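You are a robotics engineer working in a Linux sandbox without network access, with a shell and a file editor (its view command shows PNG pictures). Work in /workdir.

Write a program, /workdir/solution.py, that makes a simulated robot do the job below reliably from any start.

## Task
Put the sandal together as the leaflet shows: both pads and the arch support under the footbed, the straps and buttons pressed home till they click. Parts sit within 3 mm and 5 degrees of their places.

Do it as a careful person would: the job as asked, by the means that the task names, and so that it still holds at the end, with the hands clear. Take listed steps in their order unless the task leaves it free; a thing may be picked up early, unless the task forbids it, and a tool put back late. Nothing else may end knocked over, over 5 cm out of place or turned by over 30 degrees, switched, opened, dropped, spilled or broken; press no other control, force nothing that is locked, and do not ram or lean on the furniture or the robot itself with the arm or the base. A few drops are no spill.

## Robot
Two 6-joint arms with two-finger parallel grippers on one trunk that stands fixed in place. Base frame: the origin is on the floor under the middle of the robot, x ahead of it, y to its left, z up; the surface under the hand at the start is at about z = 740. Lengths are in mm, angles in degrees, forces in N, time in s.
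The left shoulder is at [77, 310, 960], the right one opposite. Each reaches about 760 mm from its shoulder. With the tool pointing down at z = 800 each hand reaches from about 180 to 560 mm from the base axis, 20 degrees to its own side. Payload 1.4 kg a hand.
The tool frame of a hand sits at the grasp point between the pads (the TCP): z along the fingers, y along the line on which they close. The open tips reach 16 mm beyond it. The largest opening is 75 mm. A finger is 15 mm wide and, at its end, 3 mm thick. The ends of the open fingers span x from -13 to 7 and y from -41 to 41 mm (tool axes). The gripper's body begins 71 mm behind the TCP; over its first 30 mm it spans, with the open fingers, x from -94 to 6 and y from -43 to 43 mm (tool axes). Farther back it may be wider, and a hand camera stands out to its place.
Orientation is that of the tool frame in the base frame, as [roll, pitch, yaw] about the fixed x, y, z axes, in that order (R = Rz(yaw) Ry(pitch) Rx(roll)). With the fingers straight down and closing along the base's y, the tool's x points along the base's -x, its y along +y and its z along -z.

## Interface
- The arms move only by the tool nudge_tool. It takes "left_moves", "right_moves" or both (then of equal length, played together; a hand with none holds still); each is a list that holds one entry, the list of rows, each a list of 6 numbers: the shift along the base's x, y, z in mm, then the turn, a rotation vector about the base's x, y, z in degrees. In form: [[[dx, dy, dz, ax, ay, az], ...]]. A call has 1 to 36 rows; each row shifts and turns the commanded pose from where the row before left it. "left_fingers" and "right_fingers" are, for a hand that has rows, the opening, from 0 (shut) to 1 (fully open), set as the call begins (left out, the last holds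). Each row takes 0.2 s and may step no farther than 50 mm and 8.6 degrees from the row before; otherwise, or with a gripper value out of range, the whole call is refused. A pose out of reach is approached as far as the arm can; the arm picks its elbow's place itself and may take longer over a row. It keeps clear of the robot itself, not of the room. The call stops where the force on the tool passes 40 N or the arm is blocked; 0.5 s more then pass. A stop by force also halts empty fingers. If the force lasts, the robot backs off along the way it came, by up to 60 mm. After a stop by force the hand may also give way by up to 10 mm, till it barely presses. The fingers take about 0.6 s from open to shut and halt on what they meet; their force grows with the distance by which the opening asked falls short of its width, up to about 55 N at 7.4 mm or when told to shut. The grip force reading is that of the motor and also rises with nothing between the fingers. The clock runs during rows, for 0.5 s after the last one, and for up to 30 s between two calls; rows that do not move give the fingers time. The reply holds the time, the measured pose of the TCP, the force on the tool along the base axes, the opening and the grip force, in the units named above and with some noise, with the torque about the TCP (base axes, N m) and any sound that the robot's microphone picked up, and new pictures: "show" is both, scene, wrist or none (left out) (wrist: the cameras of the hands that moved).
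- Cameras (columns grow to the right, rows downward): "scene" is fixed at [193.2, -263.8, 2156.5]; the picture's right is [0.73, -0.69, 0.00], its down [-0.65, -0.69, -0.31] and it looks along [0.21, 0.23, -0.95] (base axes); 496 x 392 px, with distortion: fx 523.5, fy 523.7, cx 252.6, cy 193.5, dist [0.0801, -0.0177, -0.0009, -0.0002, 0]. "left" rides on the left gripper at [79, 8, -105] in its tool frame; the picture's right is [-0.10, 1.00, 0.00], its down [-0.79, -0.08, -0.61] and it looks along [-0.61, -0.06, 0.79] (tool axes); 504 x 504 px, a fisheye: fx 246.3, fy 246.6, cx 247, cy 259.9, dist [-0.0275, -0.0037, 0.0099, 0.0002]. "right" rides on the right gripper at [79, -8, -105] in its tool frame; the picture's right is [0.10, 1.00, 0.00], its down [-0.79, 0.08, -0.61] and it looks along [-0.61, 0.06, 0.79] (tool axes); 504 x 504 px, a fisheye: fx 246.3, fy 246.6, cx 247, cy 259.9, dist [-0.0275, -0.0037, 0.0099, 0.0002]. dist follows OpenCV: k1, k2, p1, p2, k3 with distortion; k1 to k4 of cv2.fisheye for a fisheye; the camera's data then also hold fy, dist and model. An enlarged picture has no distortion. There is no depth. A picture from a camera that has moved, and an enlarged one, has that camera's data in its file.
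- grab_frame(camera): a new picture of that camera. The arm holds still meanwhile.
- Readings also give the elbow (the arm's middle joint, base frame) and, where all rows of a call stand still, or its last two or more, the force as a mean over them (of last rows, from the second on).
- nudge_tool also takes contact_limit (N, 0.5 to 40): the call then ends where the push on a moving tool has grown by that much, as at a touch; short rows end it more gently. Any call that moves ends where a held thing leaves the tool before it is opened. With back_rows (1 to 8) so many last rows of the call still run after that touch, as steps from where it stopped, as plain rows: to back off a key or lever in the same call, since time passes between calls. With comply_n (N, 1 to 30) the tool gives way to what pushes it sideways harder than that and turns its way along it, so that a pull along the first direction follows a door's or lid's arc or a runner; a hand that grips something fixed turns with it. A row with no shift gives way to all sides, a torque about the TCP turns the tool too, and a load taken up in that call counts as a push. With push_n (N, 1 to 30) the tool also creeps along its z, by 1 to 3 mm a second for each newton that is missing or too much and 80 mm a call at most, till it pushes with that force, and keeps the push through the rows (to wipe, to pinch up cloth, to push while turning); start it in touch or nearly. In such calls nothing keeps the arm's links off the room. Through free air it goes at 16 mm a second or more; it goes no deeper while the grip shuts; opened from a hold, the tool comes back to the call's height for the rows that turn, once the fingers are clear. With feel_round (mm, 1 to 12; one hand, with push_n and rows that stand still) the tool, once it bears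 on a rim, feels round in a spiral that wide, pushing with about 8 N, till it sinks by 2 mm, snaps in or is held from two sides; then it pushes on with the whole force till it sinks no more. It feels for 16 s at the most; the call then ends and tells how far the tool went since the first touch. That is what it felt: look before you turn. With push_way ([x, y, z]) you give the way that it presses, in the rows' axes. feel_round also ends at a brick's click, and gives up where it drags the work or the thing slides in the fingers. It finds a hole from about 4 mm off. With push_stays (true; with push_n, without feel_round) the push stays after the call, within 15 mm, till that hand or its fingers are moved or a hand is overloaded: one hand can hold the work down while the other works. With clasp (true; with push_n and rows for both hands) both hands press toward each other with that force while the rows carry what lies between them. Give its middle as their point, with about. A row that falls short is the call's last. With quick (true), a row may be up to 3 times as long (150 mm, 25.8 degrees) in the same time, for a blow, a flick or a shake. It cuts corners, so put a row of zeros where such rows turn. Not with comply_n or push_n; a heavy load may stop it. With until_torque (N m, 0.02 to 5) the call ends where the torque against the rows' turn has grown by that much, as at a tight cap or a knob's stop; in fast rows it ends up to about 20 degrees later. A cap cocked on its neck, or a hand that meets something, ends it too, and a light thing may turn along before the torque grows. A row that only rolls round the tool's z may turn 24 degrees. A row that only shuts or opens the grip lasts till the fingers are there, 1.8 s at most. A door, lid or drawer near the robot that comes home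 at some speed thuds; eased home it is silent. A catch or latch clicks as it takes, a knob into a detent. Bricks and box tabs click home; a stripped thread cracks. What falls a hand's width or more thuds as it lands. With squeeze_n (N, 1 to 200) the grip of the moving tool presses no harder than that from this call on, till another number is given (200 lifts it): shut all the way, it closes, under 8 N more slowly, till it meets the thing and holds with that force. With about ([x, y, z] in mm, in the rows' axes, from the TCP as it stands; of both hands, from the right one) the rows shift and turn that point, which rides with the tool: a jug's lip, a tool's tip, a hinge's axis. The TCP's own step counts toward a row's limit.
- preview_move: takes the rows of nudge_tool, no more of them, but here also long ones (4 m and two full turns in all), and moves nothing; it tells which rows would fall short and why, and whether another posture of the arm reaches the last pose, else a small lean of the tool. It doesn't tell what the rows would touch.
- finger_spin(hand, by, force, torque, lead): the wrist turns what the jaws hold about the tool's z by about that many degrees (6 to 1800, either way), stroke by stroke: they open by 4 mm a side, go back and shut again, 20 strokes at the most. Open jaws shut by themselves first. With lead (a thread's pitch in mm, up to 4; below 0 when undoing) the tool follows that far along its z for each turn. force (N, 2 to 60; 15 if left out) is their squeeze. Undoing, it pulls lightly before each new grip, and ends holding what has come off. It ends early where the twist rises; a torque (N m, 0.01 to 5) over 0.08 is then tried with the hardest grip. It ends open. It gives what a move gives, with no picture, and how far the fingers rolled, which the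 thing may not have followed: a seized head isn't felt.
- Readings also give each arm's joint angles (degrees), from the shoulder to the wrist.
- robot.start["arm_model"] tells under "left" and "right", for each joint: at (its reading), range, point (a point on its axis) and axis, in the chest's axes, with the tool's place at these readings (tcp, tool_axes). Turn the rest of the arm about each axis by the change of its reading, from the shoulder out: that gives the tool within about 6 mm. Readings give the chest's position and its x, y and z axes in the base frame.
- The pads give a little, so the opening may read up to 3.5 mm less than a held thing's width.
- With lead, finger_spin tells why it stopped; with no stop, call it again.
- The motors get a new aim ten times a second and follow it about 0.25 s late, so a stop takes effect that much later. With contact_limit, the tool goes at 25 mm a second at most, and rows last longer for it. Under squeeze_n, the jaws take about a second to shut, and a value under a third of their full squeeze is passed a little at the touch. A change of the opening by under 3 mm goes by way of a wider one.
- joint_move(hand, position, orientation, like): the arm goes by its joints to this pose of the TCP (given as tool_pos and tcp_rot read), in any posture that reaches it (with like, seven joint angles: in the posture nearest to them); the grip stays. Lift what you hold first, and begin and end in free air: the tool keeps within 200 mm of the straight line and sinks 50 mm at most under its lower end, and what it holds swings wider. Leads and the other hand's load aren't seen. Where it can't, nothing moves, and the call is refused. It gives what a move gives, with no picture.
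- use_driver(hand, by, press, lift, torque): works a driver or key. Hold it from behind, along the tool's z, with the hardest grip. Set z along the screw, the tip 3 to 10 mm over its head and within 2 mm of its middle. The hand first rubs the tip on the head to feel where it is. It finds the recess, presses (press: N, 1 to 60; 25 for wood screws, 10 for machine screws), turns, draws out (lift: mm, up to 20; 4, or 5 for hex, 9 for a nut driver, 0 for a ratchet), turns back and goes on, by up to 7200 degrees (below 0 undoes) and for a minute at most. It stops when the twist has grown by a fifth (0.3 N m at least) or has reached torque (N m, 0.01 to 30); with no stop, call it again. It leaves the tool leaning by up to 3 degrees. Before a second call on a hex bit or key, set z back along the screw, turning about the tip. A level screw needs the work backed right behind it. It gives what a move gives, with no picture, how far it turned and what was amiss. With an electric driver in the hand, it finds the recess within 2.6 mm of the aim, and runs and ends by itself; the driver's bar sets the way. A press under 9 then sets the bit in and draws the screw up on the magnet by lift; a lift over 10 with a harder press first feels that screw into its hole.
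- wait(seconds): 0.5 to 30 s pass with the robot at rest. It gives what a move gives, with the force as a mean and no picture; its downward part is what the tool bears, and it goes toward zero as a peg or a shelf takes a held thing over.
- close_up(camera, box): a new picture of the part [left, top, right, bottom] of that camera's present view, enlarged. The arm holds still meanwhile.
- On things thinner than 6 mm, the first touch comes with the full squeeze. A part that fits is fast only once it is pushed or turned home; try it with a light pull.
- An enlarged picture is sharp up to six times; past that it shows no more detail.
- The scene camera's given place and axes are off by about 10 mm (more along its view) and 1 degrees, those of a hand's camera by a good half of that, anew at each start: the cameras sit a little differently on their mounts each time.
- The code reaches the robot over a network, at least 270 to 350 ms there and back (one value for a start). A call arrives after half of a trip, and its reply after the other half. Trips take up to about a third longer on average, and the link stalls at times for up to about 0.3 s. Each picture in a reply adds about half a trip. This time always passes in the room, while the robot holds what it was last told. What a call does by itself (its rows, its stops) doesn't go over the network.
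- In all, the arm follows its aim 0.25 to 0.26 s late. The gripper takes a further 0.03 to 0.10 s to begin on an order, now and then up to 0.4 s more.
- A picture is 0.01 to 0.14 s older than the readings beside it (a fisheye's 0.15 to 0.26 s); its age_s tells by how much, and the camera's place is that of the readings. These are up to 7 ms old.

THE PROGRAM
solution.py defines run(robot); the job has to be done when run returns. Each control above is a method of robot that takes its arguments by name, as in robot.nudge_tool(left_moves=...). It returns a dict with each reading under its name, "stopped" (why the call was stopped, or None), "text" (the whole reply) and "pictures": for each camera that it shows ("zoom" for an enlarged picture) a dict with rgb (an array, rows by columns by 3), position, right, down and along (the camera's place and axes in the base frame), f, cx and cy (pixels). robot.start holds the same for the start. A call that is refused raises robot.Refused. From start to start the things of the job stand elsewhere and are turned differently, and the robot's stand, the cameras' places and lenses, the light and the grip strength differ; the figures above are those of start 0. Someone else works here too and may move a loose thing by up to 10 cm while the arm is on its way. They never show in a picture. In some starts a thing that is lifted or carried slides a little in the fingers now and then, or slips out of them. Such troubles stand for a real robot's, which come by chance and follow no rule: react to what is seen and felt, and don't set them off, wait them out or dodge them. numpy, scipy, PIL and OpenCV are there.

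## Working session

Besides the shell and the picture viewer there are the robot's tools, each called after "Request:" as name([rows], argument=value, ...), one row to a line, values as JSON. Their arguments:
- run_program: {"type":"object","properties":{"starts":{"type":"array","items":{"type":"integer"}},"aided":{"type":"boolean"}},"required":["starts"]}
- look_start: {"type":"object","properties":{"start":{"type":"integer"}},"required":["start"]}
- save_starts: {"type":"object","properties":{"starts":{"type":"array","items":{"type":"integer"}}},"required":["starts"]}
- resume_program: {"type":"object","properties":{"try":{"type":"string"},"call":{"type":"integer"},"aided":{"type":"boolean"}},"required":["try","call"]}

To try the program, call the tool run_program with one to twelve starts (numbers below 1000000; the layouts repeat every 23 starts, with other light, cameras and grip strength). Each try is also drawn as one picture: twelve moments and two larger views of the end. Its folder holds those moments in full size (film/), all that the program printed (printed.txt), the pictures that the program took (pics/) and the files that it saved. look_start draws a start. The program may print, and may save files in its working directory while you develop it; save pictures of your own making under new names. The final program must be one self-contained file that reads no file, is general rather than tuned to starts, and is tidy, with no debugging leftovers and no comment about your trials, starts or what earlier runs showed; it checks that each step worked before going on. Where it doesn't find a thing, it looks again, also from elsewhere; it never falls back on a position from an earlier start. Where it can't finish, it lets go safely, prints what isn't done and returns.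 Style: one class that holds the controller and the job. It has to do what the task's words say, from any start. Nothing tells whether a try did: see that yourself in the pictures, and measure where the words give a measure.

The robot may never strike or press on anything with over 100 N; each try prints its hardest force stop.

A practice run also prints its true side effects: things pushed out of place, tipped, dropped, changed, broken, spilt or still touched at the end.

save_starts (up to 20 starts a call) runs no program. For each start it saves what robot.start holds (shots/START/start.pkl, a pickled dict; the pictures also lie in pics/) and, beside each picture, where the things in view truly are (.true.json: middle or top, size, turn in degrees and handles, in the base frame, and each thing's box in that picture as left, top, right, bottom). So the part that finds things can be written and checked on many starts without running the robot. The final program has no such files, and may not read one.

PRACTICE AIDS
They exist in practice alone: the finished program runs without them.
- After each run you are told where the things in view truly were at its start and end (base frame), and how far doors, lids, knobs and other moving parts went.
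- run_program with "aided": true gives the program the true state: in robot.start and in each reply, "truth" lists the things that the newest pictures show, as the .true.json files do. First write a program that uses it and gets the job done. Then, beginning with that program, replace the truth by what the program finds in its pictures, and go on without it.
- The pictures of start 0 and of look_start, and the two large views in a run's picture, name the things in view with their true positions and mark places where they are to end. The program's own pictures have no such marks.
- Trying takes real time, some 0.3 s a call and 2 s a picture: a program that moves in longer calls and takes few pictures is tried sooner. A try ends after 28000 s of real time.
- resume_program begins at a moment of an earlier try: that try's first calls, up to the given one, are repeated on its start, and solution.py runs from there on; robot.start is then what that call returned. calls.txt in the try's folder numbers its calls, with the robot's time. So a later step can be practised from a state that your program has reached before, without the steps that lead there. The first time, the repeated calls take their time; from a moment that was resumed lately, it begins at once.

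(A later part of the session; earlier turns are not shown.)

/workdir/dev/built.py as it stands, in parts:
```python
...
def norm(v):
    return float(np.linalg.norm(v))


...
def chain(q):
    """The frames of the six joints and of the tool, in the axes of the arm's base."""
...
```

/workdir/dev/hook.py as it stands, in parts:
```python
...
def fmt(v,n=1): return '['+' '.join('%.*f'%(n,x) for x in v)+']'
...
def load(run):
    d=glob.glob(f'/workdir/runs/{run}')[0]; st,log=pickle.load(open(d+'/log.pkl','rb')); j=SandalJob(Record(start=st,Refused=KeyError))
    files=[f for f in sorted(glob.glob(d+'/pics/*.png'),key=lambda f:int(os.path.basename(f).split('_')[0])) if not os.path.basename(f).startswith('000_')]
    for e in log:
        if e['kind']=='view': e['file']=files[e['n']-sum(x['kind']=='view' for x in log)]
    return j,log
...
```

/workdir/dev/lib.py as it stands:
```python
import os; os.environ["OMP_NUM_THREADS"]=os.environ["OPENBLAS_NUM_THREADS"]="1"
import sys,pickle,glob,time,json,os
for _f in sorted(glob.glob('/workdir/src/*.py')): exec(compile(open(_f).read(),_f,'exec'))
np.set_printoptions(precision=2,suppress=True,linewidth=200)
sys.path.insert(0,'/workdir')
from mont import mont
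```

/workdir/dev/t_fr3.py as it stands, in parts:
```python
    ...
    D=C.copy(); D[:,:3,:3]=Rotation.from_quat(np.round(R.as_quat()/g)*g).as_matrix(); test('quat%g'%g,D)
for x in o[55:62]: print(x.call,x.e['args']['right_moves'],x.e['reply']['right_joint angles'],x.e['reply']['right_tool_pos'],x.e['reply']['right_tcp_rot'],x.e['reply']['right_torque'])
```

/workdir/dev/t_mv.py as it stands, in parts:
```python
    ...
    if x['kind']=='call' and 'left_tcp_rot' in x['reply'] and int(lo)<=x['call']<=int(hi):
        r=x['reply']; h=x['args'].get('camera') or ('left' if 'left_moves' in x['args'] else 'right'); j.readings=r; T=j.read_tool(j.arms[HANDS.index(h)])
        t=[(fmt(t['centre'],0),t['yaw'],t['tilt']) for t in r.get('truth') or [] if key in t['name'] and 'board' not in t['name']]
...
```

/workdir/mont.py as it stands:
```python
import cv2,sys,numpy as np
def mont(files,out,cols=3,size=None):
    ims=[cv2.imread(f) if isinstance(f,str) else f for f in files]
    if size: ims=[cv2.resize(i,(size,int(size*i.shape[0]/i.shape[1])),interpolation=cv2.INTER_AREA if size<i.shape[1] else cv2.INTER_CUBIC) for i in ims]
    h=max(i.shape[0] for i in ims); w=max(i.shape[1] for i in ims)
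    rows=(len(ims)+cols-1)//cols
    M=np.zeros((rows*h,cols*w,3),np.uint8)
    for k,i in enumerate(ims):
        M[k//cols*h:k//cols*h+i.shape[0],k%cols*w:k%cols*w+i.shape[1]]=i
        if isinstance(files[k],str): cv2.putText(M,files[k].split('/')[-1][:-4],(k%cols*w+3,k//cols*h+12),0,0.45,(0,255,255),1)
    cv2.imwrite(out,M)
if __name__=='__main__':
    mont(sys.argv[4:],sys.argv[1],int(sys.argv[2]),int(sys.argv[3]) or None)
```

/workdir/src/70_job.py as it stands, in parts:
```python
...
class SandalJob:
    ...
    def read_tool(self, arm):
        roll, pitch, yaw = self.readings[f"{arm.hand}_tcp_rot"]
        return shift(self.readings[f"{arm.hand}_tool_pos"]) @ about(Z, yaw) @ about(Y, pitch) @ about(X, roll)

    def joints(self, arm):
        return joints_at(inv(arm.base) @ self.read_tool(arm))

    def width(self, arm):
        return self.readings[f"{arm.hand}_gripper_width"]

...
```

```bash
cd /workdir; cat dev/sol_main.py; cat dev/n.sh; cat dev/hook.py; ls runs/028_start239 | head -30; for r in runs/028_*; do echo $r; tail -3 $r/printed.txt | cut -c1-300; wc -l $r/calls.txt; done
```

```text
exec(open('/workdir/dev/hook.py').read())
def run(robot):
    j=Dev(robot)
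    try: j.run()
    finally: j.dump()
#!/bin/bash
# n.sh RUN LO HI [pattern]
awk -v lo=$2 -v hi=$3 '{n=substr($1,2)+0; if(n>=lo&&n<=hi) print}' /workdir/runs/*$1/notes.txt | grep -E "${4:-.}" | grep -v -E "${5:- find }" | sed 's/share=/s/; s/ -0\.0/ 0/g; s/ 0\.0/ 0/g' | cut -c1-125
# dev harness: logs views and states
exec(open('/workdir/dev/lib.py').read())
import copy,traceback
def snap(j):
    return dict(arms=[dict(errors=a.errors,mount=a.mount,grey=a.grey,grip=a.grip,held=a.held and a.held.name,parked=a.parked,lag=a.lag,sag=a.sag,goal=a.goal,samples=a.samples,span=a.span) for a in j.arms],
      parts=[{k:v for k,v in vars(p).items() if k in('pose','seated','doubted')} for p in j.parts+j.boards+[j.leaflet]],sockets=j.sockets,
      readings={k:v for k,v in j.readings.items() if k not in('pictures','truth')})
def restore(j,s):
    for a,d in zip(j.arms,s['arms']): vars(a).update(d); a.held=next((p for p in j.parts if p.name==d['held']),None)
    for p,d in zip(j.parts+j.boards+[j.leaflet],s['parts']): vars(p).update(d)
    j.sockets=s['sockets']; j.readings=s['readings']
class Spy:
    def __init__(s,robot,job): s.robot=robot; s.job=job; s.start=robot.start; s.Refused=robot.Refused; s.n=0
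    def __getattr__(s,name):
        def call(**k):
            r=getattr(s.robot,name)(**k); s.n+=1
            s.job.log.append(dict(kind='call',name=name,call=s.n,args=k,by=[f.name for f in traceback.extract_stack()[-6:-1]],reply={a:b for a,b in r.items() if a!='pictures'}))
            if r.get('stopped') or r.get('heard'): say('     #%d'%s.n,r.get('stopped') or '',r.get('heard') or '')
            return r
        return call
def say(*a): print(*a,file=open('notes.txt','a'))
def fmt(v,n=1): return '['+' '.join('%.*f'%(n,x) for x in v)+']'
class Dev(SandalJob):
    def __init__(s,robot): s.log=[]; s.tag=''; s.npic=0; super().__init__(Spy(robot,s))
    def view(s,arm,cam):
        v=super().view(arm,cam); c={k:x for k,x in cam.items() if k!='rgb'}
        s.log.append(dict(kind='view',hand=arm.hand,cam=c,n=s.npic,call=s.robot.n,state=snap(s),by=[f.name for f in traceback.extract_stack()[-6:-1]],tag=s.tag)); s.npic+=1; return v
    def note(s,kind,part,f=None):
        f=f or Record(); s.log.append(dict(kind=kind,state=snap(s),part=part.name,found={k:v for k,v in vars(f).items()},call=s.robot.n)); o=''
        arm=next((a for a in s.arms if a.held),None) or next((a for a in s.arms if not a.parked),s.arms[0])
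        if kind in('locate','pregrasp'): o='d'+fmt(gap(f.pose@shift(part.middle),part.pose@shift(part.middle)))+' tilt %.0f'%angle(f.pose[:3,2],Z)
        elif kind=='grip': o=fmt(gap(f.pose,np.eye(4)))
        elif kind=='aim': o=fmt(gap(f.pose@part.seat,s.outsole.pose@part.seat))
        elif kind=='closed': o='w %.1f'%s.width(arm)
        elif kind=='work': o=fmt(f.pose[:3,3],0)
        elif 'pose' in vars(f) and arm.held: o=fmt(gap(s.tool(arm)@inv(arm.grip),f.pose))+' F'+fmt(s.readings[arm.hand+'_force'],0)
        say('#%d %s %s %s'%(s.robot.n,part.name[:4] if 'button' not in part.name else 'b'+part.name[14:17],kind,o),*('%s=%.2f'%(k,v) if isinstance(v,float) else '%s=%s'%(k,v) for k,v in vars(f).items() if k not in('pose','information','drift','hits')))
    def dump(s): pickle.dump((s.robot.start,s.log),open('log.pkl','wb'))
def load(run):
    d=glob.glob(f'/workdir/runs/{run}')[0]; st,log=pickle.load(open(d+'/log.pkl','rb')); j=SandalJob(Record(start=st,Refused=KeyError))
    files=[f for f in sorted(glob.glob(d+'/pics/*.png'),key=lambda f:int(os.path.basename(f).split('_')[0])) if not os.path.basename(f).startswith('000_')]
    for e in log:
        if e['kind']=='view': e['file']=files[e['n']-sum(x['kind']=='view' for x in log)]
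    return j,log
def getview(j,e,state=None):
    restore(j,state or e['state']); j.readings=e['state']['readings']
    return j.view(j.arms[HANDS.index(e['hand'])],dict(e['cam'],rgb=cv2.imread(e['file'])[:,:,::-1].copy()))
def bgr(v,g=1.3): return np.clip(v.cam['rgb'][:,:,::-1]*float(g),0,255).astype('uint8').copy()
def dots(a,v,P,col=(0,255,0),r=14):
    for u in project(v.cam,apply(inv(v.pose),P)):
        if np.abs(u).max()<2000: cv2.circle(a,(int(u[0]*16+.5),int(u[1]*16+.5)),r,col,-1,cv2.LINE_AA,4)
    return a
def outline(a,v,shape,T,col=(255,0,255),n=150,r=16):
    P=contour(shape,inv(v.pose)@T,v,n).P
    return dots(a,v,apply(T,P),col,r) if len(P) else a
def truth(s):
    out=[]
    for s2 in (s%23,s%23+23):
      for f in glob.glob(f'/workdir/shots/{s2}/pics/*.true.json'):
        for t in json.load(open(f))['things']:
            if not any(u['name']==t['name'] and norm(np.subtract(u['centre'],t['centre']))<15 for u in out): out.append(t)
    return out
def gauge(j,tr):
    A=[];B=[]
    for b in j.boards:
        t=min([t for t in tr if 'board' in t['name']],key=lambda t:norm(t['centre']-b.pose[:3,3])); A.append(t['centre'][:2]+[749]); B.append(b.pose[:3,3])
    A=np.array(A);B=np.array(B); W=shift(B.mean(0))@about(Z,heading(B[1]-B[0])-heading(A[1]-A[0]))@shift(-A.mean(0))
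    for t in tr: t['c']=apply(W,t['centre']); t['y']=t['yaw']+heading(W[:3,0])
    return W
def match(part,tr):
    return min([t for t in tr if part.name.split()[0] in t['name'] and 'board' not in t['name']],key=lambda t:norm(t['c']-apply(part.pose,part.middle)))
calls.txt
film
film.png
log.pkl
notes.txt
pics
printed.txt
solution.py
runs/028_start230
Setback: the toe strap does not lie in the hand as it should.
Setback: the toe strap does not lie in the hand as it should.
Not done: toe strap, middle strap, instep strap, button of the middle strap, button of the instep strap
524 runs/028_start230/calls.txt
runs/028_start231
Setback: the instep strap does not lie in the hand as it should.
Setback: the instep strap does not lie in the hand as it should.
Not done: instep strap, button of the middle strap, button of the instep strap
414 runs/028_start231/calls.txt
runs/028_start232
Setback: the toe strap is not where it was seen.
Setback: the toe strap is not where it was seen.
Not done: toe strap, middle strap, instep strap, button of the middle strap, button of the instep strap
657 runs/028_start232/calls.txt
runs/028_start234
Setback: no hand reaches the heel pad.
Setback: no hand reaches the heel pad.
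Not done: heel pad, arch support, ball pad, footbed, toe strap, middle strap, instep strap, button of the middle strap, button of the instep strap
449 runs/028_start234/calls.txt
runs/028_start239
Setback: the arch support is not where it was seen.
The sandal is put together.
445 runs/028_start239/calls.txt
runs/028_start240
Setback: the button of the middle strap does not go into its place.
Setback: the button of the middle strap does not go into its place.
Not done: button of the middle strap, button of the instep strap
962 runs/028_start240/calls.txt
runs/028_start242
Setback: the heel pad is not where it was seen.
Setback: stopped in row 7 (left hand): the force on the tool passed its limit at 40 N (the readings are from after the stop); the commanded pose is now the measured one.
The sandal is put together.
672 runs/028_start242/calls.txt
runs/028_start250
Setback: no hand reaches the button of the middle strap.
Setback: no hand reaches the button of the middle strap.
Not done: button of the middle strap, button of the instep strap
695 runs/028_start250/calls.txt
```

```bash
cd /workdir; for r in runs/028_*; do echo $r; tail -1 $r/calls.txt | cut -c1-200; ls $r/pics | grep -c png; stat -c '%y' $r/solution.py $r/log.pkl $r/film.png; ls -t $r/pics | tail -1 | xargs -I{} stat -c '%y' $r/pics/{}; done; head -20 runs/028_start239/calls.txt | cut -c1-200; cat dev/lib.py; cat dev/build.py; nproc; ps aux --sort=-%cpu | head -5
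```

```text
runs/028_start230
524 1243.3 s close_up
196
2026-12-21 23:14:56.110170347 +0000
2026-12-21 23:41:18.353492617 +0000
1970-01-01 00:00:00.000000000 +0000
1970-01-01 00:00:00.000000000 +0000
runs/028_start231
414 902.2 s close_up
151
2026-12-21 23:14:17.950483061 +0000
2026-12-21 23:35:49.405473063 +0000
1970-01-01 00:00:00.000000000 +0000
1970-01-01 00:00:00.000000000 +0000
runs/028_start232
657 1608.0 s nudge_tool
252
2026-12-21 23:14:19.249289196 +0000
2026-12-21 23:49:23.773521472 +0000
1970-01-01 00:00:00.000000000 +0000
1970-01-01 00:00:00.000000000 +0000
runs/028_start234
449 1125.1 s nudge_tool
180
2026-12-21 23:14:58.153572781 +0000
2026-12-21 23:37:59.377480789 +0000
1970-01-01 00:00:00.000000000 +0000
1970-01-01 00:00:00.000000000 +0000
runs/028_start239
445 1050.2 s nudge_tool
166
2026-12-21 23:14:17.651755533 +0000
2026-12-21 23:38:38.713483127 +0000
1970-01-01 00:00:00.000000000 +0000
1970-01-01 00:00:00.000000000 +0000
runs/028_start240
962 2145.1 s nudge_tool
397
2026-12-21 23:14:58.600657247 +0000
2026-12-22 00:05:23.005578491 +0000
1970-01-01 00:00:00.000000000 +0000
1970-01-01 00:00:00.000000000 +0000
runs/028_start242
672 1620.4 s nudge_tool
250
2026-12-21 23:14:20.038265595 +0000
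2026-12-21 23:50:55.005526895 +0000
1970-01-01 00:00:00.000000000 +0000
1970-01-01 00:00:00.000000000 +0000
runs/028_start250
695 1755.2 s nudge_tool
291
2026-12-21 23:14:56.150991898 +0000
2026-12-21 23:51:59.481530727 +0000
1970-01-01 00:00:00.000000000 +0000
1970-01-01 00:00:00.000000000 +0000
1 7.8 s nudge_tool
2 10.5 s nudge_tool
3 10.8 s grab_frame
4 15.1 s nudge_tool
5 15.4 s grab_frame
6 21.9 s nudge_tool
7 22.3 s grab_frame
8 25.6 s nudge_tool
9 25.9 s grab_frame
10 29.7 s nudge_tool
11 30.0 s grab_frame
12 33.8 s nudge_tool
13 34.1 s grab_frame
14 38.3 s nudge_tool
15 38.6 s grab_frame
16 41.6 s nudge_tool
17 41.9 s grab_frame
18 42.5 s close_up
19 45.6 s nudge_tool
20 46.0 s close_up
import os; os.environ["OMP_NUM_THREADS"]=os.environ["OPENBLAS_NUM_THREADS"]="1"
import sys,pickle,glob,time,json,os
for _f in sorted(glob.glob('/workdir/src/*.py')): exec(compile(open(_f).read(),_f,'exec'))
np.set_printoptions(precision=2,suppress=True,linewidth=200)
sys.path.insert(0,'/workdir')
from mont import mont
import glob,re,sys
s='\n\n'.join(open(f).read().strip('\n')+'\n' for f in sorted(glob.glob('/workdir/src/*.py')))
s=s.replace('    def note(self, *things):\n        pass\n\n','')
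s=re.sub(r'^ *self\.note\(.*\n','',s,flags=re.M)
s=re.sub(r'\n{4,}','\n\n\n',s)
assert 'note(' not in s
compile(s,'solution','exec')
open(sys.argv[1] if len(sys.argv)>1 else '/workdir/dev/built.py','w').write(s); print(len(s.splitlines()),'lines; longest',max(map(len,s.splitlines())))
2
USER       PID %CPU %MEM    VSZ   RSS TTY      STAT START   TIME COMMAND
agent    12950  4.0  0.0   5740  3012 ?        S    00:14   0:00 bash /dev/fd/3
root         1  0.5  0.3  68468 13784 ?        S<Ll Dec21   2:57 /process_api --firecracker-init --addr 0.0.0.0:2024 --max-ws-buffer-size 32768 --block-local-connections --log-vsock-port 5002 --control-vsock-port 5001 --listen-vsock-port 2024 --tcp-readiness-only --auth-required
root     12246  0.3  0.0      0     0 ?        I    Dec21   0:12 [kdamond.0]
```

```bash
cd /workdir; cat > dev/t_c.py <<'E'
exec(open('/workdir/dev/hook.py').read())
j,log=load(sys.argv[1]); lo,hi=int(sys.argv[2]),int(sys.argv[3])
for e in log:
    if e['kind']=='call' and lo<=e['call']<=hi:
        a=e['args']; r=e['reply']
        h='left' if 'left_moves' in a or a.get('camera')=='left' else 'right'
        if e['name']!='nudge_tool': print(e['call'],e['name'],h); continue
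        rows=np.array(a[h+'_moves'][0])
        j.readings=r; arm=j.arms[HANDS.index(h)]
        print(e['call'],'/'.join(e['by'][-4:-1]),h[0],len(rows),fmt(rows.sum(0),0),{k:v for k,v in a.items() if 'moves' not in k},'->',fmt(r[h+'_tool_pos'],0),'J',fmt(r[h+'_joint angles'],0),'q',fmt(j.joints(arm),0),'F',fmt(r[h+'_force'],0),'w',r[h+'_gripper_width'])
        if len(sys.argv)>4: print('    ',r['text'][:int(sys.argv[4])].replace('\n',' | '))
E
python dev/t_c.py 028_start232 455 468; python - <<'E'
import pickle
st,log=pickle.load(open('/workdir/runs/028_start232/log.pkl','rb')) if 0 else (pickle.load(open('/workdir/shots/0/start.pkl','rb')),0)
print(st['arm_model']['left']['range'],st['arm_model']['left']['at'])
E
```

```text
455 travel/follow_route/drive r 25 [42 163 40 1 -95 -14] {} -> [445 76 839] J [60 63 0 108 -79 132 -90] q [60 63 95 -65 42 -90] F [-3 -3 6] w 6.4
456 set_down/close_in/drive r 3 [-2 -1 -9 1 0 -1] {} -> [445 77 833] J [60 65 0 107 -80 133 -90] q [60 65 93 -66 43 -89] F [-2 -4 5] w 6.4
457 close_up right
458 set_down/close_in/drive r 3 [0 3 -9 0 -0 -0] {} -> [446 80 824] J [60 67 0 105 -81 133 -90] q [60 67 91 -67 43 -90] F [-2 -5 6] w 6.4
459 bring/set_down/press r 9 [0 0 0 0 0 0] {'push_n': 6, 'push_way': [0, 0, -1]} -> [445 80 811] J [60 72 0 102 -85 134 -92] q [60 72 88 -71 44 -91] F [-2 -2 9] w 6.4
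460 let_go/withdraw/set_fingers r 3 [0 0 0 0 0 0] {'right_fingers': 0.21866666666666665} -> [446 79 806] J [60 72 0 102 -84 134 -90] q [60 72 88 -71 44 -90] F [-1 -2 6] w 16.5
461 withdraw/glide/drive r 6 [-33 -9 0 1 1 0] {} -> [416 80 805] J [63 71 0 107 -88 135 -89] q [63 71 94 -74 45 -89] F [1 4 -4] w 16.5
462 travel/follow_route/drive r 21 [7 -24 63 -42 63 16] {'right_fingers': 1.0} -> [416 75 816] J [64 70 0 108 -91 137 -89] q [64 70 94 -77 47 -89] F [-1 3 3] w 74.0
463 close_up right
464 travel/follow_route/drive r 21 [7 -20 60 -43 64 17] {'right_fingers': 1.0} -> [416 75 817] J [64 70 0 108 -91 136 -89] q [63 70 94 -77 47 -89] F [0 4 -0] w 74.1
465 close_up right
466 attempt/free_hands/drive r 1 [1 1 19 -2 1 -0] {} -> [419 73 824] J [63 66 0 110 -84 136 -88] q [63 66 97 -71 46 -88] F [1 2 -4] w 74.6
467 park/follow_route/drive r 35 [-173 -369 188 18 95 -83] {} -> [248 -298 1008] J [-1 -14 0 109 78 88 -2] q [-1 -13 96 92 -2 -2] F [-4 0 -4] w 74.6
468 travel/follow_route/drive l 5 [4 -3 -5 -0 0 -1] {'left_fingers': 1.0} -> [231 307 1010] J [-1 -10 0 107 85 92 2] q [1 -10 93 99 -2 -2] F [-0 2 3] w 74.7
[[-148.0, 173.0], [-88.0, 118.0], [0.0, 0.0], [2.0, 175.0], [-88.0, 88.0], [2.0, 178.0], [-118.0, 118.0]] [-31.4, 4.65, 0.0, 93.55, 81.67, 90.41, -30.96]
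```

```bash
cd /workdir; python dev/t_c.py 028_start232 462 464 1500 | cut -c1-1500; python - <<'E'
exec(open('/workdir/dev/hook.py').read())
j,log=load('028_start232')
for e in log:
    if e['kind']=='call' and e['call']==462: print(np.array(e['args']['right_moves'][0]).round(1)); print(e['reply'].keys())
E
```

```text
462 travel/follow_route/drive r 21 [7 -24 63 -42 63 16] {'right_fingers': 1.0} -> [416 75 816] J [64 70 0 108 -91 137 -89] q [64 70 94 -77 47 -89] F [-1 3 3] w 74.0
     time: 1099.3 | left_tool_pos: [229.8, 308.8, 1013.0] | left_tcp_rot: [178.0, -1.9, -176.4] | left_force: [0.3, -0.6, -0.4] | left_torque: [0.02, -0.03, -0.05] | left_gripper_width: 74.7 | left_grasp_force: 0.1 | left_joint angles: [-1.6, -10.5, 0.0, 106.9, 85.5, 91.9, 2.1] | left_elbow: [33.0, 298.1, 1220.2] | right_tool_pos: [416.2, 74.7, 816.4] | right_tcp_rot: [-87.7, 3.2, -73.2] | right_force: [-1.2, 2.9, 3.3] | right_torque: [-0.05, 0.39, -0.16] | right_gripper_width: 74.0 | right_grasp_force: 0.0 | right_joint angles: [63.5, 70.1, 0.0, 107.5, -90.9, 136.7, -89.2] | right_elbow: [179.5, -58.8, 1049.1] | right hand out of reach, approached as far as the arm can: row 1 (row 1: the arm would meet the robot's body; short by 35.0 mm and 1.0 degrees) | right joints allow a turn about the tool's z of: [80.0, -20.0] | chest position: [-0.1, 0.0, 960.0] | chest axes: [[1.0, 0.0, 0.0001], [0.0, 1.0, 0.0], [-0.0001, 0.0, 1.0]]
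463 close_up right
464 travel/follow_route/drive r 21 [7 -20 60 -43 64 17] {'right_fingers': 1.0} -> [416 75 817] J [64 70 0 108 -91 136 -89] q [63 70 94 -77 47 -89] F [0 4 -0] w 74.1
     time: 1101.2 | left_tool_pos: [229.8, 308.8, 1013.0] | left_tcp_rot: [178.0, -1.9, -176.4] | left_force: [1.0, 0.3, 0.3] | left_torque: [0.01, -0.01, -0.04] | left_gripper_width: 74.7 | left_grasp_force: 0.2 | left_joint angles: [-1.6, -10.5, 0.0, 106.9, 85.5, 91.9, 2.1] | left_elbow: [33.0, 298.1, 1220.2] | right_tool_pos: [416.1, 74.9, 816.9] | right_tcp_rot: [-87.7, 3.2, -73.0] | right_force: [0.5, 3.6, -0.3] | right_torque: [0.06, 0.17, -0.2] | right_gripper_width: 74.1 | right_grasp_force: 0.1 | right_joint angles: [63.5, 69.9, 0.0, 107.7, -90.9, 136.5, -89.1] | right_elbow: [179.0, -61.4, 1050.6] | right hand out of reach, approached as far as the arm can: row 1 (row 1: the arm would meet the robot's body; short by 41.0 mm and 1.0 degrees) | right joints allow a turn about the tool's z of: [80.0, -20.0] | chest position: [-0.1, 0.0, 960.0] | chest axes: [[1.0, 0.0, 0.0001], [0.0, 1.0, 0.0], [-0.0001, 0.0, 1.0]]
[[ -2.5   1.6  33.7  -1.    0.5  -0. ]
 [ -4.5  -2.4  35.5   0.    0.   -0. ]
 [ -6.2  -6.3  33.6   0.    0.   -0. ]
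 [ -7.7  -9.8  31.2   0.    0.   -0. ]
 [ -9.  -13.1  28.4   0.    0.   -0. ]
 [-10.  -15.9  25.2   0.    0.   -0. ]
 [ 15.5  20.8 -15.6  -5.2   3.2   3.2]
 [ 12.9  15.3 -12.4  -4.5   3.4   2.4]
 [ 11.6  12.2 -13.2  -4.2   3.9   2.3]
 [ 10.    8.9 -13.6  -4.    4.4   2.1]
 [  8.1   5.5 -13.6  -3.7   4.8   1.9]
 [  5.9   2.3 -13.1  -3.5   5.2   1.6]
 [  3.2  -0.6 -10.5  -2.8   4.7   1.1]
 [  1.4  -2.8  -9.5  -2.6   5.    0.9]
 [ -0.5  -4.8  -8.2  -2.4   5.2   0.6]
 [ -2.4  -6.6  -6.6  -2.2   5.4   0.4]
 [ -4.3  -8.2  -4.8  -2.    5.5   0.1]
 [ -6.1  -9.6  -2.8  -1.9   5.7  -0.2]
 [ -7.9 -10.7  -0.6  -1.7   5.8  -0.5]
 [  0.    0.    0.    0.    0.    0. ]
 [  0.    0.    0.    0.    0.    0. ]]
dict_keys(['stopped', 'text', 'time', 'left_tool_pos', 'left_tcp_rot', 'left_force', 'left_torque', 'left_gripper_width', 'left_grasp_force', 'left_joint angles', 'left_elbow', 'right_tool_pos', 'right_tcp_rot', 'right_force', 'right_torque', 'right_gripper_width', 'right_grasp_force', 'right_joint angles', 'right_elbow', 'right hand out of reach, approached as far as the arm can', "right joints allow a turn about the tool's z of", 'chest position', 'chest axes', 'truth'])
```

```bash
cd /workdir; cat > dev/t_oor.py <<'E'
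exec(open('/workdir/dev/hook.py').read())
for d in sorted(sum([glob.glob('/workdir/runs/'+g) for g in sys.argv[1:]],[])):
    if not os.path.exists(d+'/log.pkl'): continue
    st,log=pickle.load(open(d+'/log.pkl','rb'))
    for e in log:
        if e['kind']=='call':
            r=e['reply']
            for k in r:
                if 'reach' in k or 'short' in k:
                    h=k.split()[0]
                    print(os.path.basename(d),e['call'],'/'.join(e['by'][-4:-1]),h[0],str(r[k])[:110],'J',fmt(r[h+'_joint angles'],0),'el',fmt(r[h+'_elbow'],0))
E
python dev/t_oor.py "021*" "022*" "024*" "028*" | cut -c1-250
```

```text
022_start171 478 withdraw/glide/drive r row 4 (row 4: the arm would meet the robot's body; short by 4.0 mm and 0.0 degrees) J [62 58 0 116 -65 135 -86] el [175 -83 1100]
022_start173 499 travel/follow_route/drive r row 7 (row 7: joint 4 at its end (1 is at the shoulder); short by 10.0 mm and 2.0 degrees) J [40 56 0 41 86 117 104] el [243 -148 1105]
022_start173 502 set_down/close_in/drive r row 2 (row 2: joint 4, 6 at its end (1 is at the shoulder); short by 16.0 mm and 5.0 degrees) J [43 55 0 51 86 121 117] el [230 -141 1116]
022_start173 505 withdraw/glide/drive r row 12 (row 12: joint 4 at its end (1 is at the shoulder); short by 8.0 mm and 2.0 degrees) J [38 64 0 27 83 111 96] el [262 -140 1077]
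022_start179 210 travel/follow_route/drive l row 21 (row 21: joint 6 at its end (1 is at the shoulder); short by 18.0 mm and 7.0 degrees) J [35 16 0 111 30 89 -116] el [136 248 1216]
022_start179 214 seat/close_in/drive l row 1 (row 1: joint 6 at its end (1 is at the shoulder); short by 14.0 mm and 7.0 degrees) J [35 16 0 113 28 89 -116] el [140 246 1214]
022_start179 217 hover/close_in/drive l row 1 (row 1: joint 6 at its end (1 is at the shoulder); short by 16.0 mm and 7.0 degrees) J [35 16 0 113 27 89 -116] el [140 246 1214]
022_start179 218 hover/close_in/drive l row 1 (row 1: joint 6 at its end (1 is at the shoulder); short by 13.0 mm and 6.0 degrees) J [35 16 0 114 27 89 -116] el [135 246 1216]
022_start179 219 hover/close_in/drive l row 1 (row 1: joint 6 at its end (1 is at the shoulder); short by 13.0 mm and 8.0 degrees) J [35 16 0 114 27 90 -116] el [136 246 1212]
022_start179 220 hover/close_in/drive l row 1 (row 1: joint 6 at its end (1 is at the shoulder); short by 13.0 mm and 7.0 degrees) J [36 16 0 114 27 90 -116] el [136 246 1212]
022_start179 221 hover/close_in/drive l row 1 (row 1: joint 6 at its end (1 is at the shoulder); short by 12.0 mm and 7.0 degrees) J [36 16 0 115 26 90 -116] el [136 246 1212]
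022_start179 222 hover/close_in/drive l row 1 (row 1: joint 6 at its end (1 is at the shoulder); short by 12.0 mm and 7.0 degrees) J [36 16 0 115 26 90 -116] el [136 244 1213]
022_start179 223 hover/close_in/drive l row 1 (row 1: joint 6 at its end (1 is at the shoulder); short by 11.0 mm and 7.0 degrees) J [36 16 0 115 26 90 -116] el [136 244 1213]
022_start179 224 hover/close_in/drive l row 1 (row 1: joint 6 at its end (1 is at the shoulder); short by 10.0 mm and 7.0 degrees) J [36 16 0 116 25 90 -116] el [134 245 1216]
022_start179 225 hover/close_in/drive l row 1 (row 1: joint 6 at its end (1 is at the shoulder); short by 8.0 mm and 7.0 degrees) J [36 16 0 116 25 90 -116] el [134 245 1216]
022_start179 226 hover/close_in/drive l row 1 (row 1: joint 6 at its end (1 is at the shoulder); short by 7.0 mm and 7.0 degrees) J [36 16 0 116 25 90 -116] el [131 246 1216]
022_start179 227 hover/close_in/drive l row 1 (row 1: joint 6 at its end (1 is at the shoulder); short by 6.0 mm and 7.0 degrees) J [37 16 0 116 25 91 -116] el [133 250 1215]
022_start179 228 hover/close_in/drive l row 1 (row 1: joint 6 at its end (1 is at the shoulder); short by 4.0 mm and 7.0 degrees) J [37 16 0 116 25 91 -116] el [133 245 1215]
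022_start179 231 seat/close_in/drive l row 6 (row 6: joint 6 at its end (1 is at the shoulder); short by 5.0 mm and 6.0 degrees) J [38 19 0 119 18 91 -116] el [146 234 1209]
022_start179 234 hover/close_in/drive l row 1 (row 1: joint 6 at its end (1 is at the shoulder); short by 5.0 mm and 8.0 degrees) J [38 19 0 119 18 91 -116] el [146 234 1209]
022_start179 235 hover/close_in/drive l row 1 (row 1: joint 6 at its end (1 is at the shoulder); short by 8.0 mm and 7.0 degrees) J [38 19 0 119 18 91 -116] el [145 236 1210]
022_start179 236 hover/close_in/drive l row 1 (row 1: joint 6 at its end (1 is at the shoulder); short by 7.0 mm and 6.0 degrees) J [38 19 0 119 18 91 -116] el [144 236 1210]
022_start179 237 hover/close_in/drive l row 1 (row 1: joint 6 at its end (1 is at the shoulder); short by 11.0 mm and 7.0 degrees) J [38 19 0 120 17 91 -116] el [143 234 1208]
022_start179 238 hover/close_in/drive l row 1 (row 1: joint 6 at its end (1 is at the shoulder); short by 12.0 mm and 7.0 degrees) J [39 19 0 120 17 91 -116] el [140 235 1211]
022_start179 239 hover/close_in/drive l row 1 (row 1: joint 6 at its end (1 is at the shoulder); short by 12.0 mm and 7.0 degrees) J [39 18 0 120 17 91 -116] el [140 235 1211]
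022_start179 240 hover/close_in/drive l row 1 (row 1: joint 6 at its end (1 is at the shoulder); short by 13.0 mm and 7.0 degrees) J [39 18 0 120 17 91 -116] el [139 235 1212]
022_start179 241 hover/close_in/drive l row 1 (row 1: joint 6 at its end (1 is at the shoulder); short by 13.0 mm and 7.0 degrees) J [40 18 0 121 17 91 -116] el [139 235 1212]
022_start179 242 hover/close_in/drive l row 1 (row 1: joint 6 at its end (1 is at the shoulder); short by 13.0 mm and 7.0 degrees) J [40 18 0 121 17 91 -116] el [138 235 1212]
022_start179 243 hover/close_in/drive l row 1 (row 1: joint 6 at its end (1 is at the shoulder); short by 13.0 mm and 7.0 degrees) J [40 18 0 121 16 92 -116] el [138 236 1215]
022_start179 244 hover/close_in/drive l row 1 (row 1: joint 6 at its end (1 is at the shoulder); short by 12.0 mm and 7.0 degrees) J [40 18 0 122 16 92 -116] el [136 237 1212]
022_start179 245 hover/close_in/drive l row 1 (row 1: joint 6 at its end (1 is at the shoulder); short by 11.0 mm and 7.0 degrees) J [40 17 0 122 16 92 -116] el [135 234 1212]
022_start179 248 seat/close_in/drive l row 5 (row 5: joint 6 at its end (1 is at the shoulder); short by 6.0 mm and 5.0 degrees) J [41 22 0 126 7 91 -116] el [151 224 1206]
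022_start179 251 hover/close_in/drive l row 1 (row 1: joint 6 at its end (1 is at the shoulder); short by 8.0 mm and 7.0 degrees) J [41 22 0 126 6 91 -116] el [148 225 1207]
022_start179 252 hover/close_in/drive l row 1 (row 1: joint 6 at its end (1 is at the shoulder); short by 5.0 mm and 6.0 degrees) J [42 21 0 126 6 91 -116] el [147 224 1208]
022_start179 253 hover/close_in/drive l row 1 (row 1: joint 6 at its end (1 is at the shoulder); short by 6.0 mm and 6.0 degrees) J [42 21 0 126 6 91 -116] el [147 224 1208]
022_start179 254 hover/close_in/drive l row 1 (row 1: joint 6 at its end (1 is at the shoulder); short by 8.0 mm and 7.0 degrees) J [42 21 0 126 6 92 -116] el [147 223 1207]
022_start179 255 hover/close_in/drive l row 1 (row 1: joint 6 at its end (1 is at the shoulder); short by 10.0 mm and 7.0 degrees) J [42 21 0 126 6 92 -116] el [148 222 1206]
022_start179 256 hover/close_in/drive l row 1 (row 1: joint 6 at its end (1 is at the shoulder); short by 12.0 mm and 7.0 degrees) J [42 21 0 126 6 92 -116] el [145 224 1206]
022_start179 257 hover/close_in/drive l row 1 (row 1: joint 6 at its end (1 is at the shoulder); short by 13.0 mm and 6.0 degrees) J [42 21 0 126 6 92 -116] el [145 224 1206]
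022_start179 258 hover/close_in/drive l row 1 (row 1: joint 6 at its end (1 is at the shoulder); short by 15.0 mm and 6.0 degrees) J [43 21 0 126 6 92 -116] el [145 224 1206]
022_start179 259 hover/close_in/drive l row 1 (row 1: joint 6 at its end (1 is at the shoulder); short by 16.0 mm and 6.0 degrees) J [43 21 0 126 6 92 -116] el [142 221 1206]
022_start179 260 hover/close_in/drive l row 1 (row 1: joint 6 at its end (1 is at the shoulder); short by 15.0 mm and 6.0 degrees) J [43 21 0 126 5 93 -116] el [143 221 1207]
022_start179 261 hover/close_in/drive l row 1 (row 1: joint 6 at its end (1 is at the shoulder); short by 16.0 mm and 6.0 degrees) J [44 21 0 126 4 93 -116] el [139 220 1206]
022_start179 262 hover/close_in/drive l row 1 (row 1: joint 6 at its end (1 is at the shoulder); short by 17.0 mm and 6.0 degrees) J [44 21 0 126 4 94 -116] el [144 218 1204]
022_start179 265 seat/close_in/drive l row 6 (row 6: joint 6 at its end (1 is at the shoulder); short by 19.0 mm and 8.0 degrees) J [49 28 0 129 -9 97 -116] el [152 190 1194]
022_start179 268 hover/close_in/drive l row 1 (row 1: joint 6 at its end (1 is at the shoulder); short by 22.0 mm and 7.0 degrees) J [50 28 0 129 -9 97 -116] el [156 190 1192]
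022_start179 269 hover/close_in/drive l row 1 (row 1: joint 6 at its end (1 is at the shoulder); short by 22.0 mm and 7.0 degrees) J [50 29 0 128 -9 98 -116] el [153 184 1190]
022_start179 270 hover/close_in/drive l row 1 (row 1: joint 6 at its end (1 is at the shoulder); short by 22.0 mm and 7.0 degrees) J [51 29 0 128 -9 99 -116] el [156 183 1192]
022_start179 271 hover/close_in/drive l row 1 (row 1: joint 6 at its end (1 is at the shoulder); short by 16.0 mm and 6.0 degrees) J [51 30 0 127 -9 100 -116] el [151 183 1188]
022_start179 272 hover/close_in/drive l row 1 (row 1: joint 6 at its end (1 is at the shoulder); short by 16.0 mm and 6.0 degrees) J [52 30 0 127 -10 102 -116] el [156 181 1190]
022_start179 273 hover/close_in/drive l row 1 (row 1: joint 6 at its end (1 is at the shoulder); short by 17.0 mm and 6.0 degrees) J [52 31 0 126 -9 103 -116] el [154 178 1190]
022_start179 274 hover/close_in/drive l row 1 (row 1: joint 6 at its end (1 is at the shoulder); short by 18.0 mm and 6.0 degrees) J [53 32 0 125 -10 105 -116] el [158 174 1184]
022_start179 275 hover/close_in/drive l row 1 (row 1: joint 6 at its end (1 is at the shoulder); short by 20.0 mm and 6.0 degrees) J [53 33 0 123 -10 106 -116] el [159 168 1180]
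022_start179 276 hover/close_in/drive l row 1 (row 1: joint 6 at its end (1 is at the shoulder); short by 19.0 mm and 6.0 degrees) J [53 34 0 122 -9 108 -116] el [160 165 1175]
022_start179 277 hover/close_in/drive l row 1 (row 1: joint 6 at its end (1 is at the shoulder); short by 18.0 mm and 6.0 degrees) J [54 36 0 119 -8 111 -116] el [166 159 1172]
022_start179 278 hover/close_in/drive l row 2 (row 2: joint 6 at its end (1 is at the shoulder); short by 20.0 mm and 6.0 degrees) J [54 40 0 114 -5 116 -116] el [172 146 1164]
022_start179 281 seat/glide/drive l row 2 (row 2: joint 6 at its end (1 is at the shoulder); short by 5.0 mm and 3.0 degrees) J [52 47 0 105 3 126 -116] el [192 130 1138]
022_start181 92 hover/close_in/drive l row 2 (row 2: joint 4 at its end (1 is at the shoulder); short by 7.0 mm and 4.0 degrees) J [35 72 0 35 87 77 48] el [283 144 1040]
022_start181 101 hover/close_in/drive l row 1 (row 1: the arm would meet the robot's body; short by 21.0 mm and 0.0 degrees) J [34 32 0 120 51 68 43] el [193 210 1183]
022_start181 102 hover/close_in/drive l row 1 (row 1: the arm would meet the robot's body; short by 40.0 mm and 1.0 degrees) J [34 32 0 120 51 68 43] el [194 212 1184]
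022_start181 103 hover/close_in/drive l row 1 (row 1: the arm would meet the robot's body; short by 43.0 mm and 1.0 degrees) J [34 32 0 120 51 68 43] el [194 212 1184]
022_start181 106 withdraw/glide/drive l row 14 (row 14: joint 4 at its end (1 is at the shoulder); short by 10.0 mm and 0.0 degrees) J [32 79 0 35 87 68 42] el [298 152 1012]
028_start232 372 withdraw/glide/drive r row 6 (row 6: the arm would meet the robot's body; short by 6.0 mm and 0.0 degrees) J [63 70 0 108 -88 134 -89] el [182 -60 1051]
028_start232 461 withdraw/glide/drive r row 6 (row 6: the arm would meet the robot's body; short by 6.0 mm and 0.0 degrees) J [63 71 0 107 -88 135 -89] el [182 -59 1049]
028_start232 462 travel/follow_route/drive r row 1 (row 1: the arm would meet the robot's body; short by 35.0 mm and 1.0 degrees) J [64 70 0 108 -91 137 -89] el [180 -59 1049]
028_start232 464 travel/follow_route/drive r row 1 (row 1: the arm would meet the robot's body; short by 41.0 mm and 1.0 degrees) J [64 70 0 108 -91 136 -89] el [179 -61 1051]
```

```bash
cd /workdir; cat > dev/t_wr.py <<'E'
exec(open('/workdir/dev/hook.py').read())
for d in sorted(sum([glob.glob('/workdir/runs/'+g) for g in sys.argv[1:]],[])):
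    if not os.path.exists(d+'/log.pkl'): continue
    j,log=load(os.path.basename(d))
    last=None
    for e in log:
        if e['kind']=='call' and e['name']=='nudge_tool':
            r=e['reply']; j.readings=r
            arm=j.arms[0 if 'left_moves' in e['args'] else 1]
            F=arm.base@chain(j.joints(arm)); w=F[3,:3,3]; m=F[4,:3,3]
            lo,hi=j.chest+CHEST
            dc=[norm(p-np.clip(p,lo,hi)) for p in (w,m)]
            if min(w[2],m[2])<825 or min(dc)<75:
                s='%s %s %s %s w%s m%s dc%s F%s %s'%(os.path.basename(d)[-3:],e['call'],'/'.join(e['by'][-4:-2]),arm.hand[0],fmt(w,0),fmt(m,0),fmt(dc,0),fmt(r[arm.hand+'_force'],0),[str(r[k])[7:45] for k in r if 'reach' in k])
                print(s)
E
python dev/t_wr.py "028*" "024*" 022_start171 | cut -c1-170 | awk 'NR<90'
```

```text
171 411 bring/set_down r w[296 69 803] m[336 131 807] dc[137 176] F[-5 -6 11] []
171 412 let_go/withdraw r w[296 69 801] m[335 131 804] dc[136 176] F[0 -0 4] []
171 413 withdraw/glide r w[265 59 804] m[302 122 806] dc[105 142] F[3 6 -5] []
171 475 set_down/close_in r w[231 -4 875] m[266 56 849] dc[74 106] F[-1 -1 4] []
171 476 bring/set_down r w[231 -3 855] m[266 58 832] dc[71 106] F[-1 1 8] []
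171 477 let_go/withdraw r w[231 -3 854] m[266 57 830] dc[71 106] F[-1 -1 5] []
171 478 withdraw/glide r w[212 -9 861] m[244 52 836] dc[52 84] F[3 4 -4] ["row 4: the arm would meet the robot's "]
232 367 set_down/close_in r w[235 9 841] m[271 73 837] dc[75 111] F[-2 -4 6] []
232 370 bring/set_down r w[237 9 807] m[274 73 809] dc[77 114] F[-2 -4 11] []
232 371 let_go/withdraw r w[236 9 805] m[273 73 806] dc[76 113] F[-1 -1 4] []
232 372 withdraw/glide r w[211 -0 807] m[244 66 807] dc[51 84] F[2 4 -4] ["row 6: the arm would meet the robot's "]
232 426 travel/follow_route r w[208 166 981] m[207 163 907] dc[135 70] F[-1 1 3] []
232 427 come_to/close_in r w[212 162 977] m[211 160 904] dc[133 71] F[-0 1 2] []
232 429 come_to/close_in r w[219 156 967] m[218 154 893] dc[126 70] F[-0 1 3] []
232 430 come_to/close_in r w[221 157 968] m[220 156 895] dc[129 72] F[-3 -10 2] []
232 459 bring/set_down r w[236 11 807] m[273 75 808] dc[76 113] F[-2 -2 9] []
232 460 let_go/withdraw r w[237 10 805] m[273 74 805] dc[77 113] F[-1 -2 6] []
232 461 withdraw/glide r w[211 2 805] m[244 68 805] dc[52 84] F[1 4 -4] ["row 6: the arm would meet the robot's "]
232 462 travel/follow_route r w[211 3 808] m[244 69 812] dc[51 84] F[-1 3 3] ["row 1: the arm would meet the robot's "]
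232 464 travel/follow_route r w[211 3 808] m[244 68 813] dc[51 84] F[0 4 -0] ["row 1: the arm would meet the robot's "]
232 466 attempt/free_hands r w[213 1 829] m[247 67 828] dc[53 87] F[1 2 -4] []
240 200 withdraw/glide r w[219 -6 872] m[251 53 842] dc[62 91] F[3 2 -6] []
```

```bash
cd /workdir; dev/n.sh 028_start231 300 420; python dev/t_c.py 028_start231 335 414 | grep -v close_up | cut -c1-190 | grep -E "set_down|let_go|withdraw|travel"; cat runs/028_start231/printed.txt
```

```text
#301 inst locate d[4.0 -2.0 0.7 0.6 0.1 0.1] tilt 90 s0.93
#301 inst plan  hand=1 k=725 cost=14.00 ease=0.00 skew=0.00
#304 inst pregrasp d[0.5 2.6 0.6 -0.6 0.2 0.2] tilt 90 s0.78
#308 inst closed w 8.4 off=[-0.   0.1  0.9  0.1  0.1  0. ] opening=32.21
#310 inst grip [0.8 -2.8 0.5 -7.9 -8.1 -8.5] s0.86
#310 inst place  place=4 goals=1 cost=14.96
#313 inst grip [-0.0 0 0 0.3 -0.2 -0.2] s0.83
#315 inst down [-0.7 -0.3 1.8 -0.1 0.4 -0.1] F[2 -2 -1]
#321 inst locate d[4.0 -3.7 -1.2 -0.1 -0.4 -57.5] tilt 0 s0.12
#356 outs survey 
#356 outs work [474 -180 740] cost=18.89 stay=19.40
#360 outs locate d[2.8 -0.1 -0.6 0 -0.4 0] tilt 0 s0.82
#364 toe  align  s0.75
#364 toe  align  s0.90
#364 toe  check  off=0.25 s0.92
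#368 midd align  s0.86
#368 midd align  s0.73
#368 midd check  off=0.77 s0.98
#372 inst locate d[-0.0 0 -1.5 -0.5 -1.1 -0.6] tilt 90 s0.95
#372 inst plan  hand=0 k=725 cost=14.00 ease=0.00 skew=0.00
#376 inst pregrasp d[2.8 2.3 0.4 0.2 0.3 0.2] tilt 90 s0.78
#380 inst closed w 9.6 off=[-0.4  0.   0.5 -0.1 -0.1 -0. ] opening=32.21
#382 inst grip [-0.6 0 -1.3 1.6 1.1 -3.1] s0.15
#383 inst place  place=12 goals=0 cost=0.00
#386 inst grip [4.6 0.2 -2.9 -2.9 -1.3 -0.9] s0.16
#387 inst place  place=12 goals=0 cost=0.00
#390 inst grip [4.7 0.1 -2.8 -2.8 -1.2 -1.0] s0.17
#391 inst place  place=12 goals=0 cost=0.00
#394 inst grip [2.2 0.1 0.7 -2.1 -2.0 -0.3] s0.13
#395 inst place  place=12 goals=0 cost=0.00
#398 inst grip [2.8 0 0.1 -2.0 -1.9 -0.3] s0.12
#399 inst place  place=12 goals=0 cost=0.00
#402 inst grip [-0.4 -0.2 -0.5 -0.8 0.9 -0.5] s0.05
#403 inst place  place=12 goals=0 cost=0.00
#406 inst grip [-0.3 -0.2 -0.3 0 0.1 -0.9] s0.07
#407 inst place  place=12 goals=0 cost=0.00
#410 inst grip [-0.5 -0.2 -0.6 0.1 0.3 -1.0] s0.06
#411 inst place  place=12 goals=0 cost=0.00
#414 inst grip [-0.6 -0.2 -0.6 -0.2 0.4 -0.9] s0.06
336 travel/follow_route/drive l 15 [-223 1 -68 26 26 -71] {'left_fingers': 1.0} -> [302 117 1012] J [37 11 0 84 79 96 22] q [-37 11 70 93 -6 -22] F [5 -3 2] w 75.0
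338 travel/follow_route/drive l 9 [12 126 -117 0 15 32] {'left_fingers': 1.0} -> [313 245 898] J [8 18 0 105 66 90 24] q [-8 18 92 80 0 -24] F [2 -0 2] w 75.0
341 travel/follow_route/drive r 5 [10 7 -4 1 0 1] {'right_fingers': 1.0} -> [248 -300 1008] J [-0 -12 0 108 80 89 -3] q [0 -12 95 94 -1 -3] F [-3 -1 -3] w 75.0
343 travel/follow_route/drive r 15 [46 -15 -7 -7 -9 -70] {'right_fingers': 1.0} -> [293 -312 1001] J [-4 -10 0 107 76 101 62] q [-4 -9 94 90 11 62] F [-5 0 -4] w 75.0
345 travel/follow_route/drive r 26 [61 -16 1 -22 60 138] {'right_fingers': 1.0} -> [356 -328 1001] J [18 13 0 96 81 120 -61] q [18 13 82 95 30 -61] F [-6 -2 -2] w 75.0
347 travel/follow_route/drive r 11 [145 11 93 24 -41 -14] {'right_fingers': 1.0} -> [499 -319 1095] J [8 19 0 64 67 108 -54] q [9 19 50 81 18 -54] F [-8 -1 -6] w 75.0
349 travel/follow_route/drive r 13 [-33 8 -27 42 -6 -42] {'right_fingers': 1.0} -> [467 -311 1066] J [-2 12 0 74 62 89 -4] q [-1 12 60 75 -1 -3] F [7 -1 5] w 75.0
351 travel/follow_route/drive r 13 [54 203 22 33 -4 -50] {'right_fingers': 1.0} -> [523 -105 1092] J [22 28 0 52 66 102 76] q [22 28 38 80 12 76] F [-9 -4 -7] w 75.0
353 travel/follow_route/drive r 15 [-222 -3 -75 -28 24 71] {'right_fingers': 1.0} -> [303 -110 1015] J [38 10 0 84 78 94 20] q [37 10 71 91 4 20] F [5 5 2] w 75.0
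355 travel/follow_route/drive r 9 [14 -128 -120 -0 15 -31] {'right_fingers': 1.0} -> [314 -239 897] J [9 16 0 107 64 89 21] q [9 16 94 77 -1 21] F [1 -0 3] w 75.0
357 travel/follow_route/drive r 13 [158 31 25 -5 -8 -65] {'right_fingers': 1.0} -> [474 -204 922] J [7 35 0 73 72 90 85] q [7 35 59 85 0 85] F [-3 0 0] w 75.0
359 travel/follow_route/drive r 17 [-15 -23 0 -1 1 91] {'right_fingers': 1.0} -> [459 -229 922] J [10 42 0 61 77 90 -2] q [10 42 47 91 0 -2] F [-11 -2 -2] w 75.0
361 travel/follow_route/drive r 19 [9 -86 -47 3 -3 -102] {'right_fingers': 1.0} -> [466 -314 872] J [-8 32 0 87 59 91 81] q [-8 32 73 73 1 81] F [8 -1 0] w 75.0
363 travel/follow_route/drive r 31 [-50 20 -12 -52 -21 172] {'right_fingers': 1.0} -> [416 -295 863] J [11 4 0 138 7 96 -82] q [11 4 124 21 6 -82] F [-0 0 4] w 75.0
365 travel/follow_route/drive r 26 [57 28 17 40 29 -138] {'right_fingers': 1.0} -> [476 -270 879] J [-1 40 0 73 66 90 52] q [-1 40 59 80 0 52] F [-11 0 -0] w 75.0
367 travel/follow_route/drive r 25 [-1 18 7 -4 -3 152] {'right_fingers': 1.0} -> [473 -251 883] J [13 34 0 83 62 90 -85] q [13 34 69 76 -1 -85] F [8 2 1] w 75.0
369 travel/follow_route/drive r 15 [-139 118 -49 -21 14 -64] {'right_fingers': 1.0} -> [333 -133 838] J [31 46 0 80 74 89 -2] q [31 46 66 88 -1 -2] F [0 1 1] w 75.0
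371 travel/follow_route/drive r 9 [-38 -29 16 18 -33 0] {'right_fingers': 1.0} -> [295 -160 852] J [31 2 0 133 28 91 -1] q [31 2 119 42 1 -1] F [5 3 -1] w 75.0
374 travel/follow_route/drive l 22 [55 -425 -229 -46 -17 -101] {'left_fingers': 0.4295215250623913} -> [290 -115 785] J [52 40 0 103 7 55 -44] q [-52 41 89 21 35 44] F [0 1 4] w 32.1
384 travel/follow_route/drive l 9 [6 88 -33 0 2 -25] {} -> [292 -48 784] J [45 43 0 96 38 46 -83] q [-45 43 82 52 44 83] F [1 -1 2] w 9.5
385 set_down/close_in/drive l 3 [0 1 -9 1 -1 -0] {} -> [293 -52 776] J [45 44 0 96 36 46 -84] q [-45 44 83 50 44 84] F [0 1 3] w 9.5
388 travel/follow_route/drive l 5 [-3 -4 -14 -1 1 -0] {} -> [291 -52 785] J [45 43 0 96 38 46 -83] q [-45 43 82 52 44 83] F [0 1 2] w 9.5
389 set_down/close_in/drive l 3 [2 2 -9 1 -1 0] {} -> [290 -52 778] J [45 44 0 96 37 45 -84] q [-45 44 83 51 45 84] F [-1 0 3] w 9.3
392 travel/follow_route/drive l 5 [-0 -1 -17 -0 -0 0] {} -> [289 -53 785] J [45 43 0 96 38 45 -83] q [-45 43 83 52 45 83] F [2 -0 2] w 9.3
393 set_down/close_in/drive l 3 [-0 -0 -8 -0 0 0] {} -> [290 -53 778] J [45 44 0 96 37 45 -83] q [-45 44 83 50 45 83] F [-0 1 3] w 9.3
396 travel/follow_route/drive l 5 [2 -2 -18 -1 -1 -1] {} -> [290 -52 785] J [45 43 0 96 39 45 -84] q [-45 43 82 53 45 84] F [-1 1 2] w 9.3
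397 set_down/close_in/drive l 3 [-1 1 -8 1 1 1] {} -> [291 -54 777] J [45 44 0 96 37 45 -83] q [-45 44 82 51 45 83] F [1 0 3] w 9.3
400 travel/follow_route/drive l 5 [5 -1 -17 -1 -1 -1] {} -> [292 -53 785] J [45 43 0 95 39 46 -84] q [-45 43 81 53 45 84] F [-4 2 2] w 9.3
401 set_down/close_in/drive l 3 [-3 0 -9 1 1 1] {} -> [291 -52 778] J [45 44 0 96 38 46 -84] q [-45 44 82 52 45 84] F [-2 2 3] w 9.3
404 travel/follow_route/drive l 5 [-1 -4 -16 -1 0 0] {} -> [292 -54 784] J [45 43 0 95 38 45 -83] q [-45 43 82 52 45 83] F [1 -0 2] w 9.3
405 set_down/close_in/drive l 3 [2 2 -9 1 -1 0] {} -> [292 -53 778] J [45 44 0 96 37 45 -83] q [-45 44 82 50 45 83] F [1 -0 3] w 9.3
408 travel/follow_route/drive l 5 [2 -2 -18 -1 -1 -1] {} -> [292 -55 784] J [45 43 0 96 38 45 -84] q [-45 43 82 52 45 84] F [-3 2 2] w 9.3
409 set_down/close_in/drive l 3 [-1 1 -8 1 1 1] {} -> [293 -54 777] J [45 44 0 96 36 45 -84] q [-45 44 82 50 45 84] F [0 1 2] w 9.3
412 travel/follow_route/drive l 5 [-3 1 -16 0 0 -0] {} -> [290 -53 787] J [45 43 0 96 39 46 -84] q [-45 43 82 53 44 84] F [-0 1 4] w 9.2
413 set_down/close_in/drive l 3 [-0 -0 -8 -0 0 0] {} -> [289 -53 779] J [45 44 0 96 37 46 -83] q [-45 44 83 51 44 83] F [-0 1 2] w 9.2
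Setback: the instep strap is not where it was seen.
Setback: the instep strap does not lie in the hand as it should.
Setback: the instep strap does not lie in the hand as it should.
Setback: the instep strap does not lie in the hand as it should.
Setback: the instep strap does not lie in the hand as it should.
Setback: the instep strap does not lie in the hand as it should.
Setback: the instep strap does not lie in the hand as it should.
Setback: the instep strap does not lie in the hand as it should.
Setback: the instep strap does not lie in the hand as it should.
Setback: the instep strap does not lie in the hand as it should.
Not done: instep strap, button of the middle strap, button of the instep strap
```

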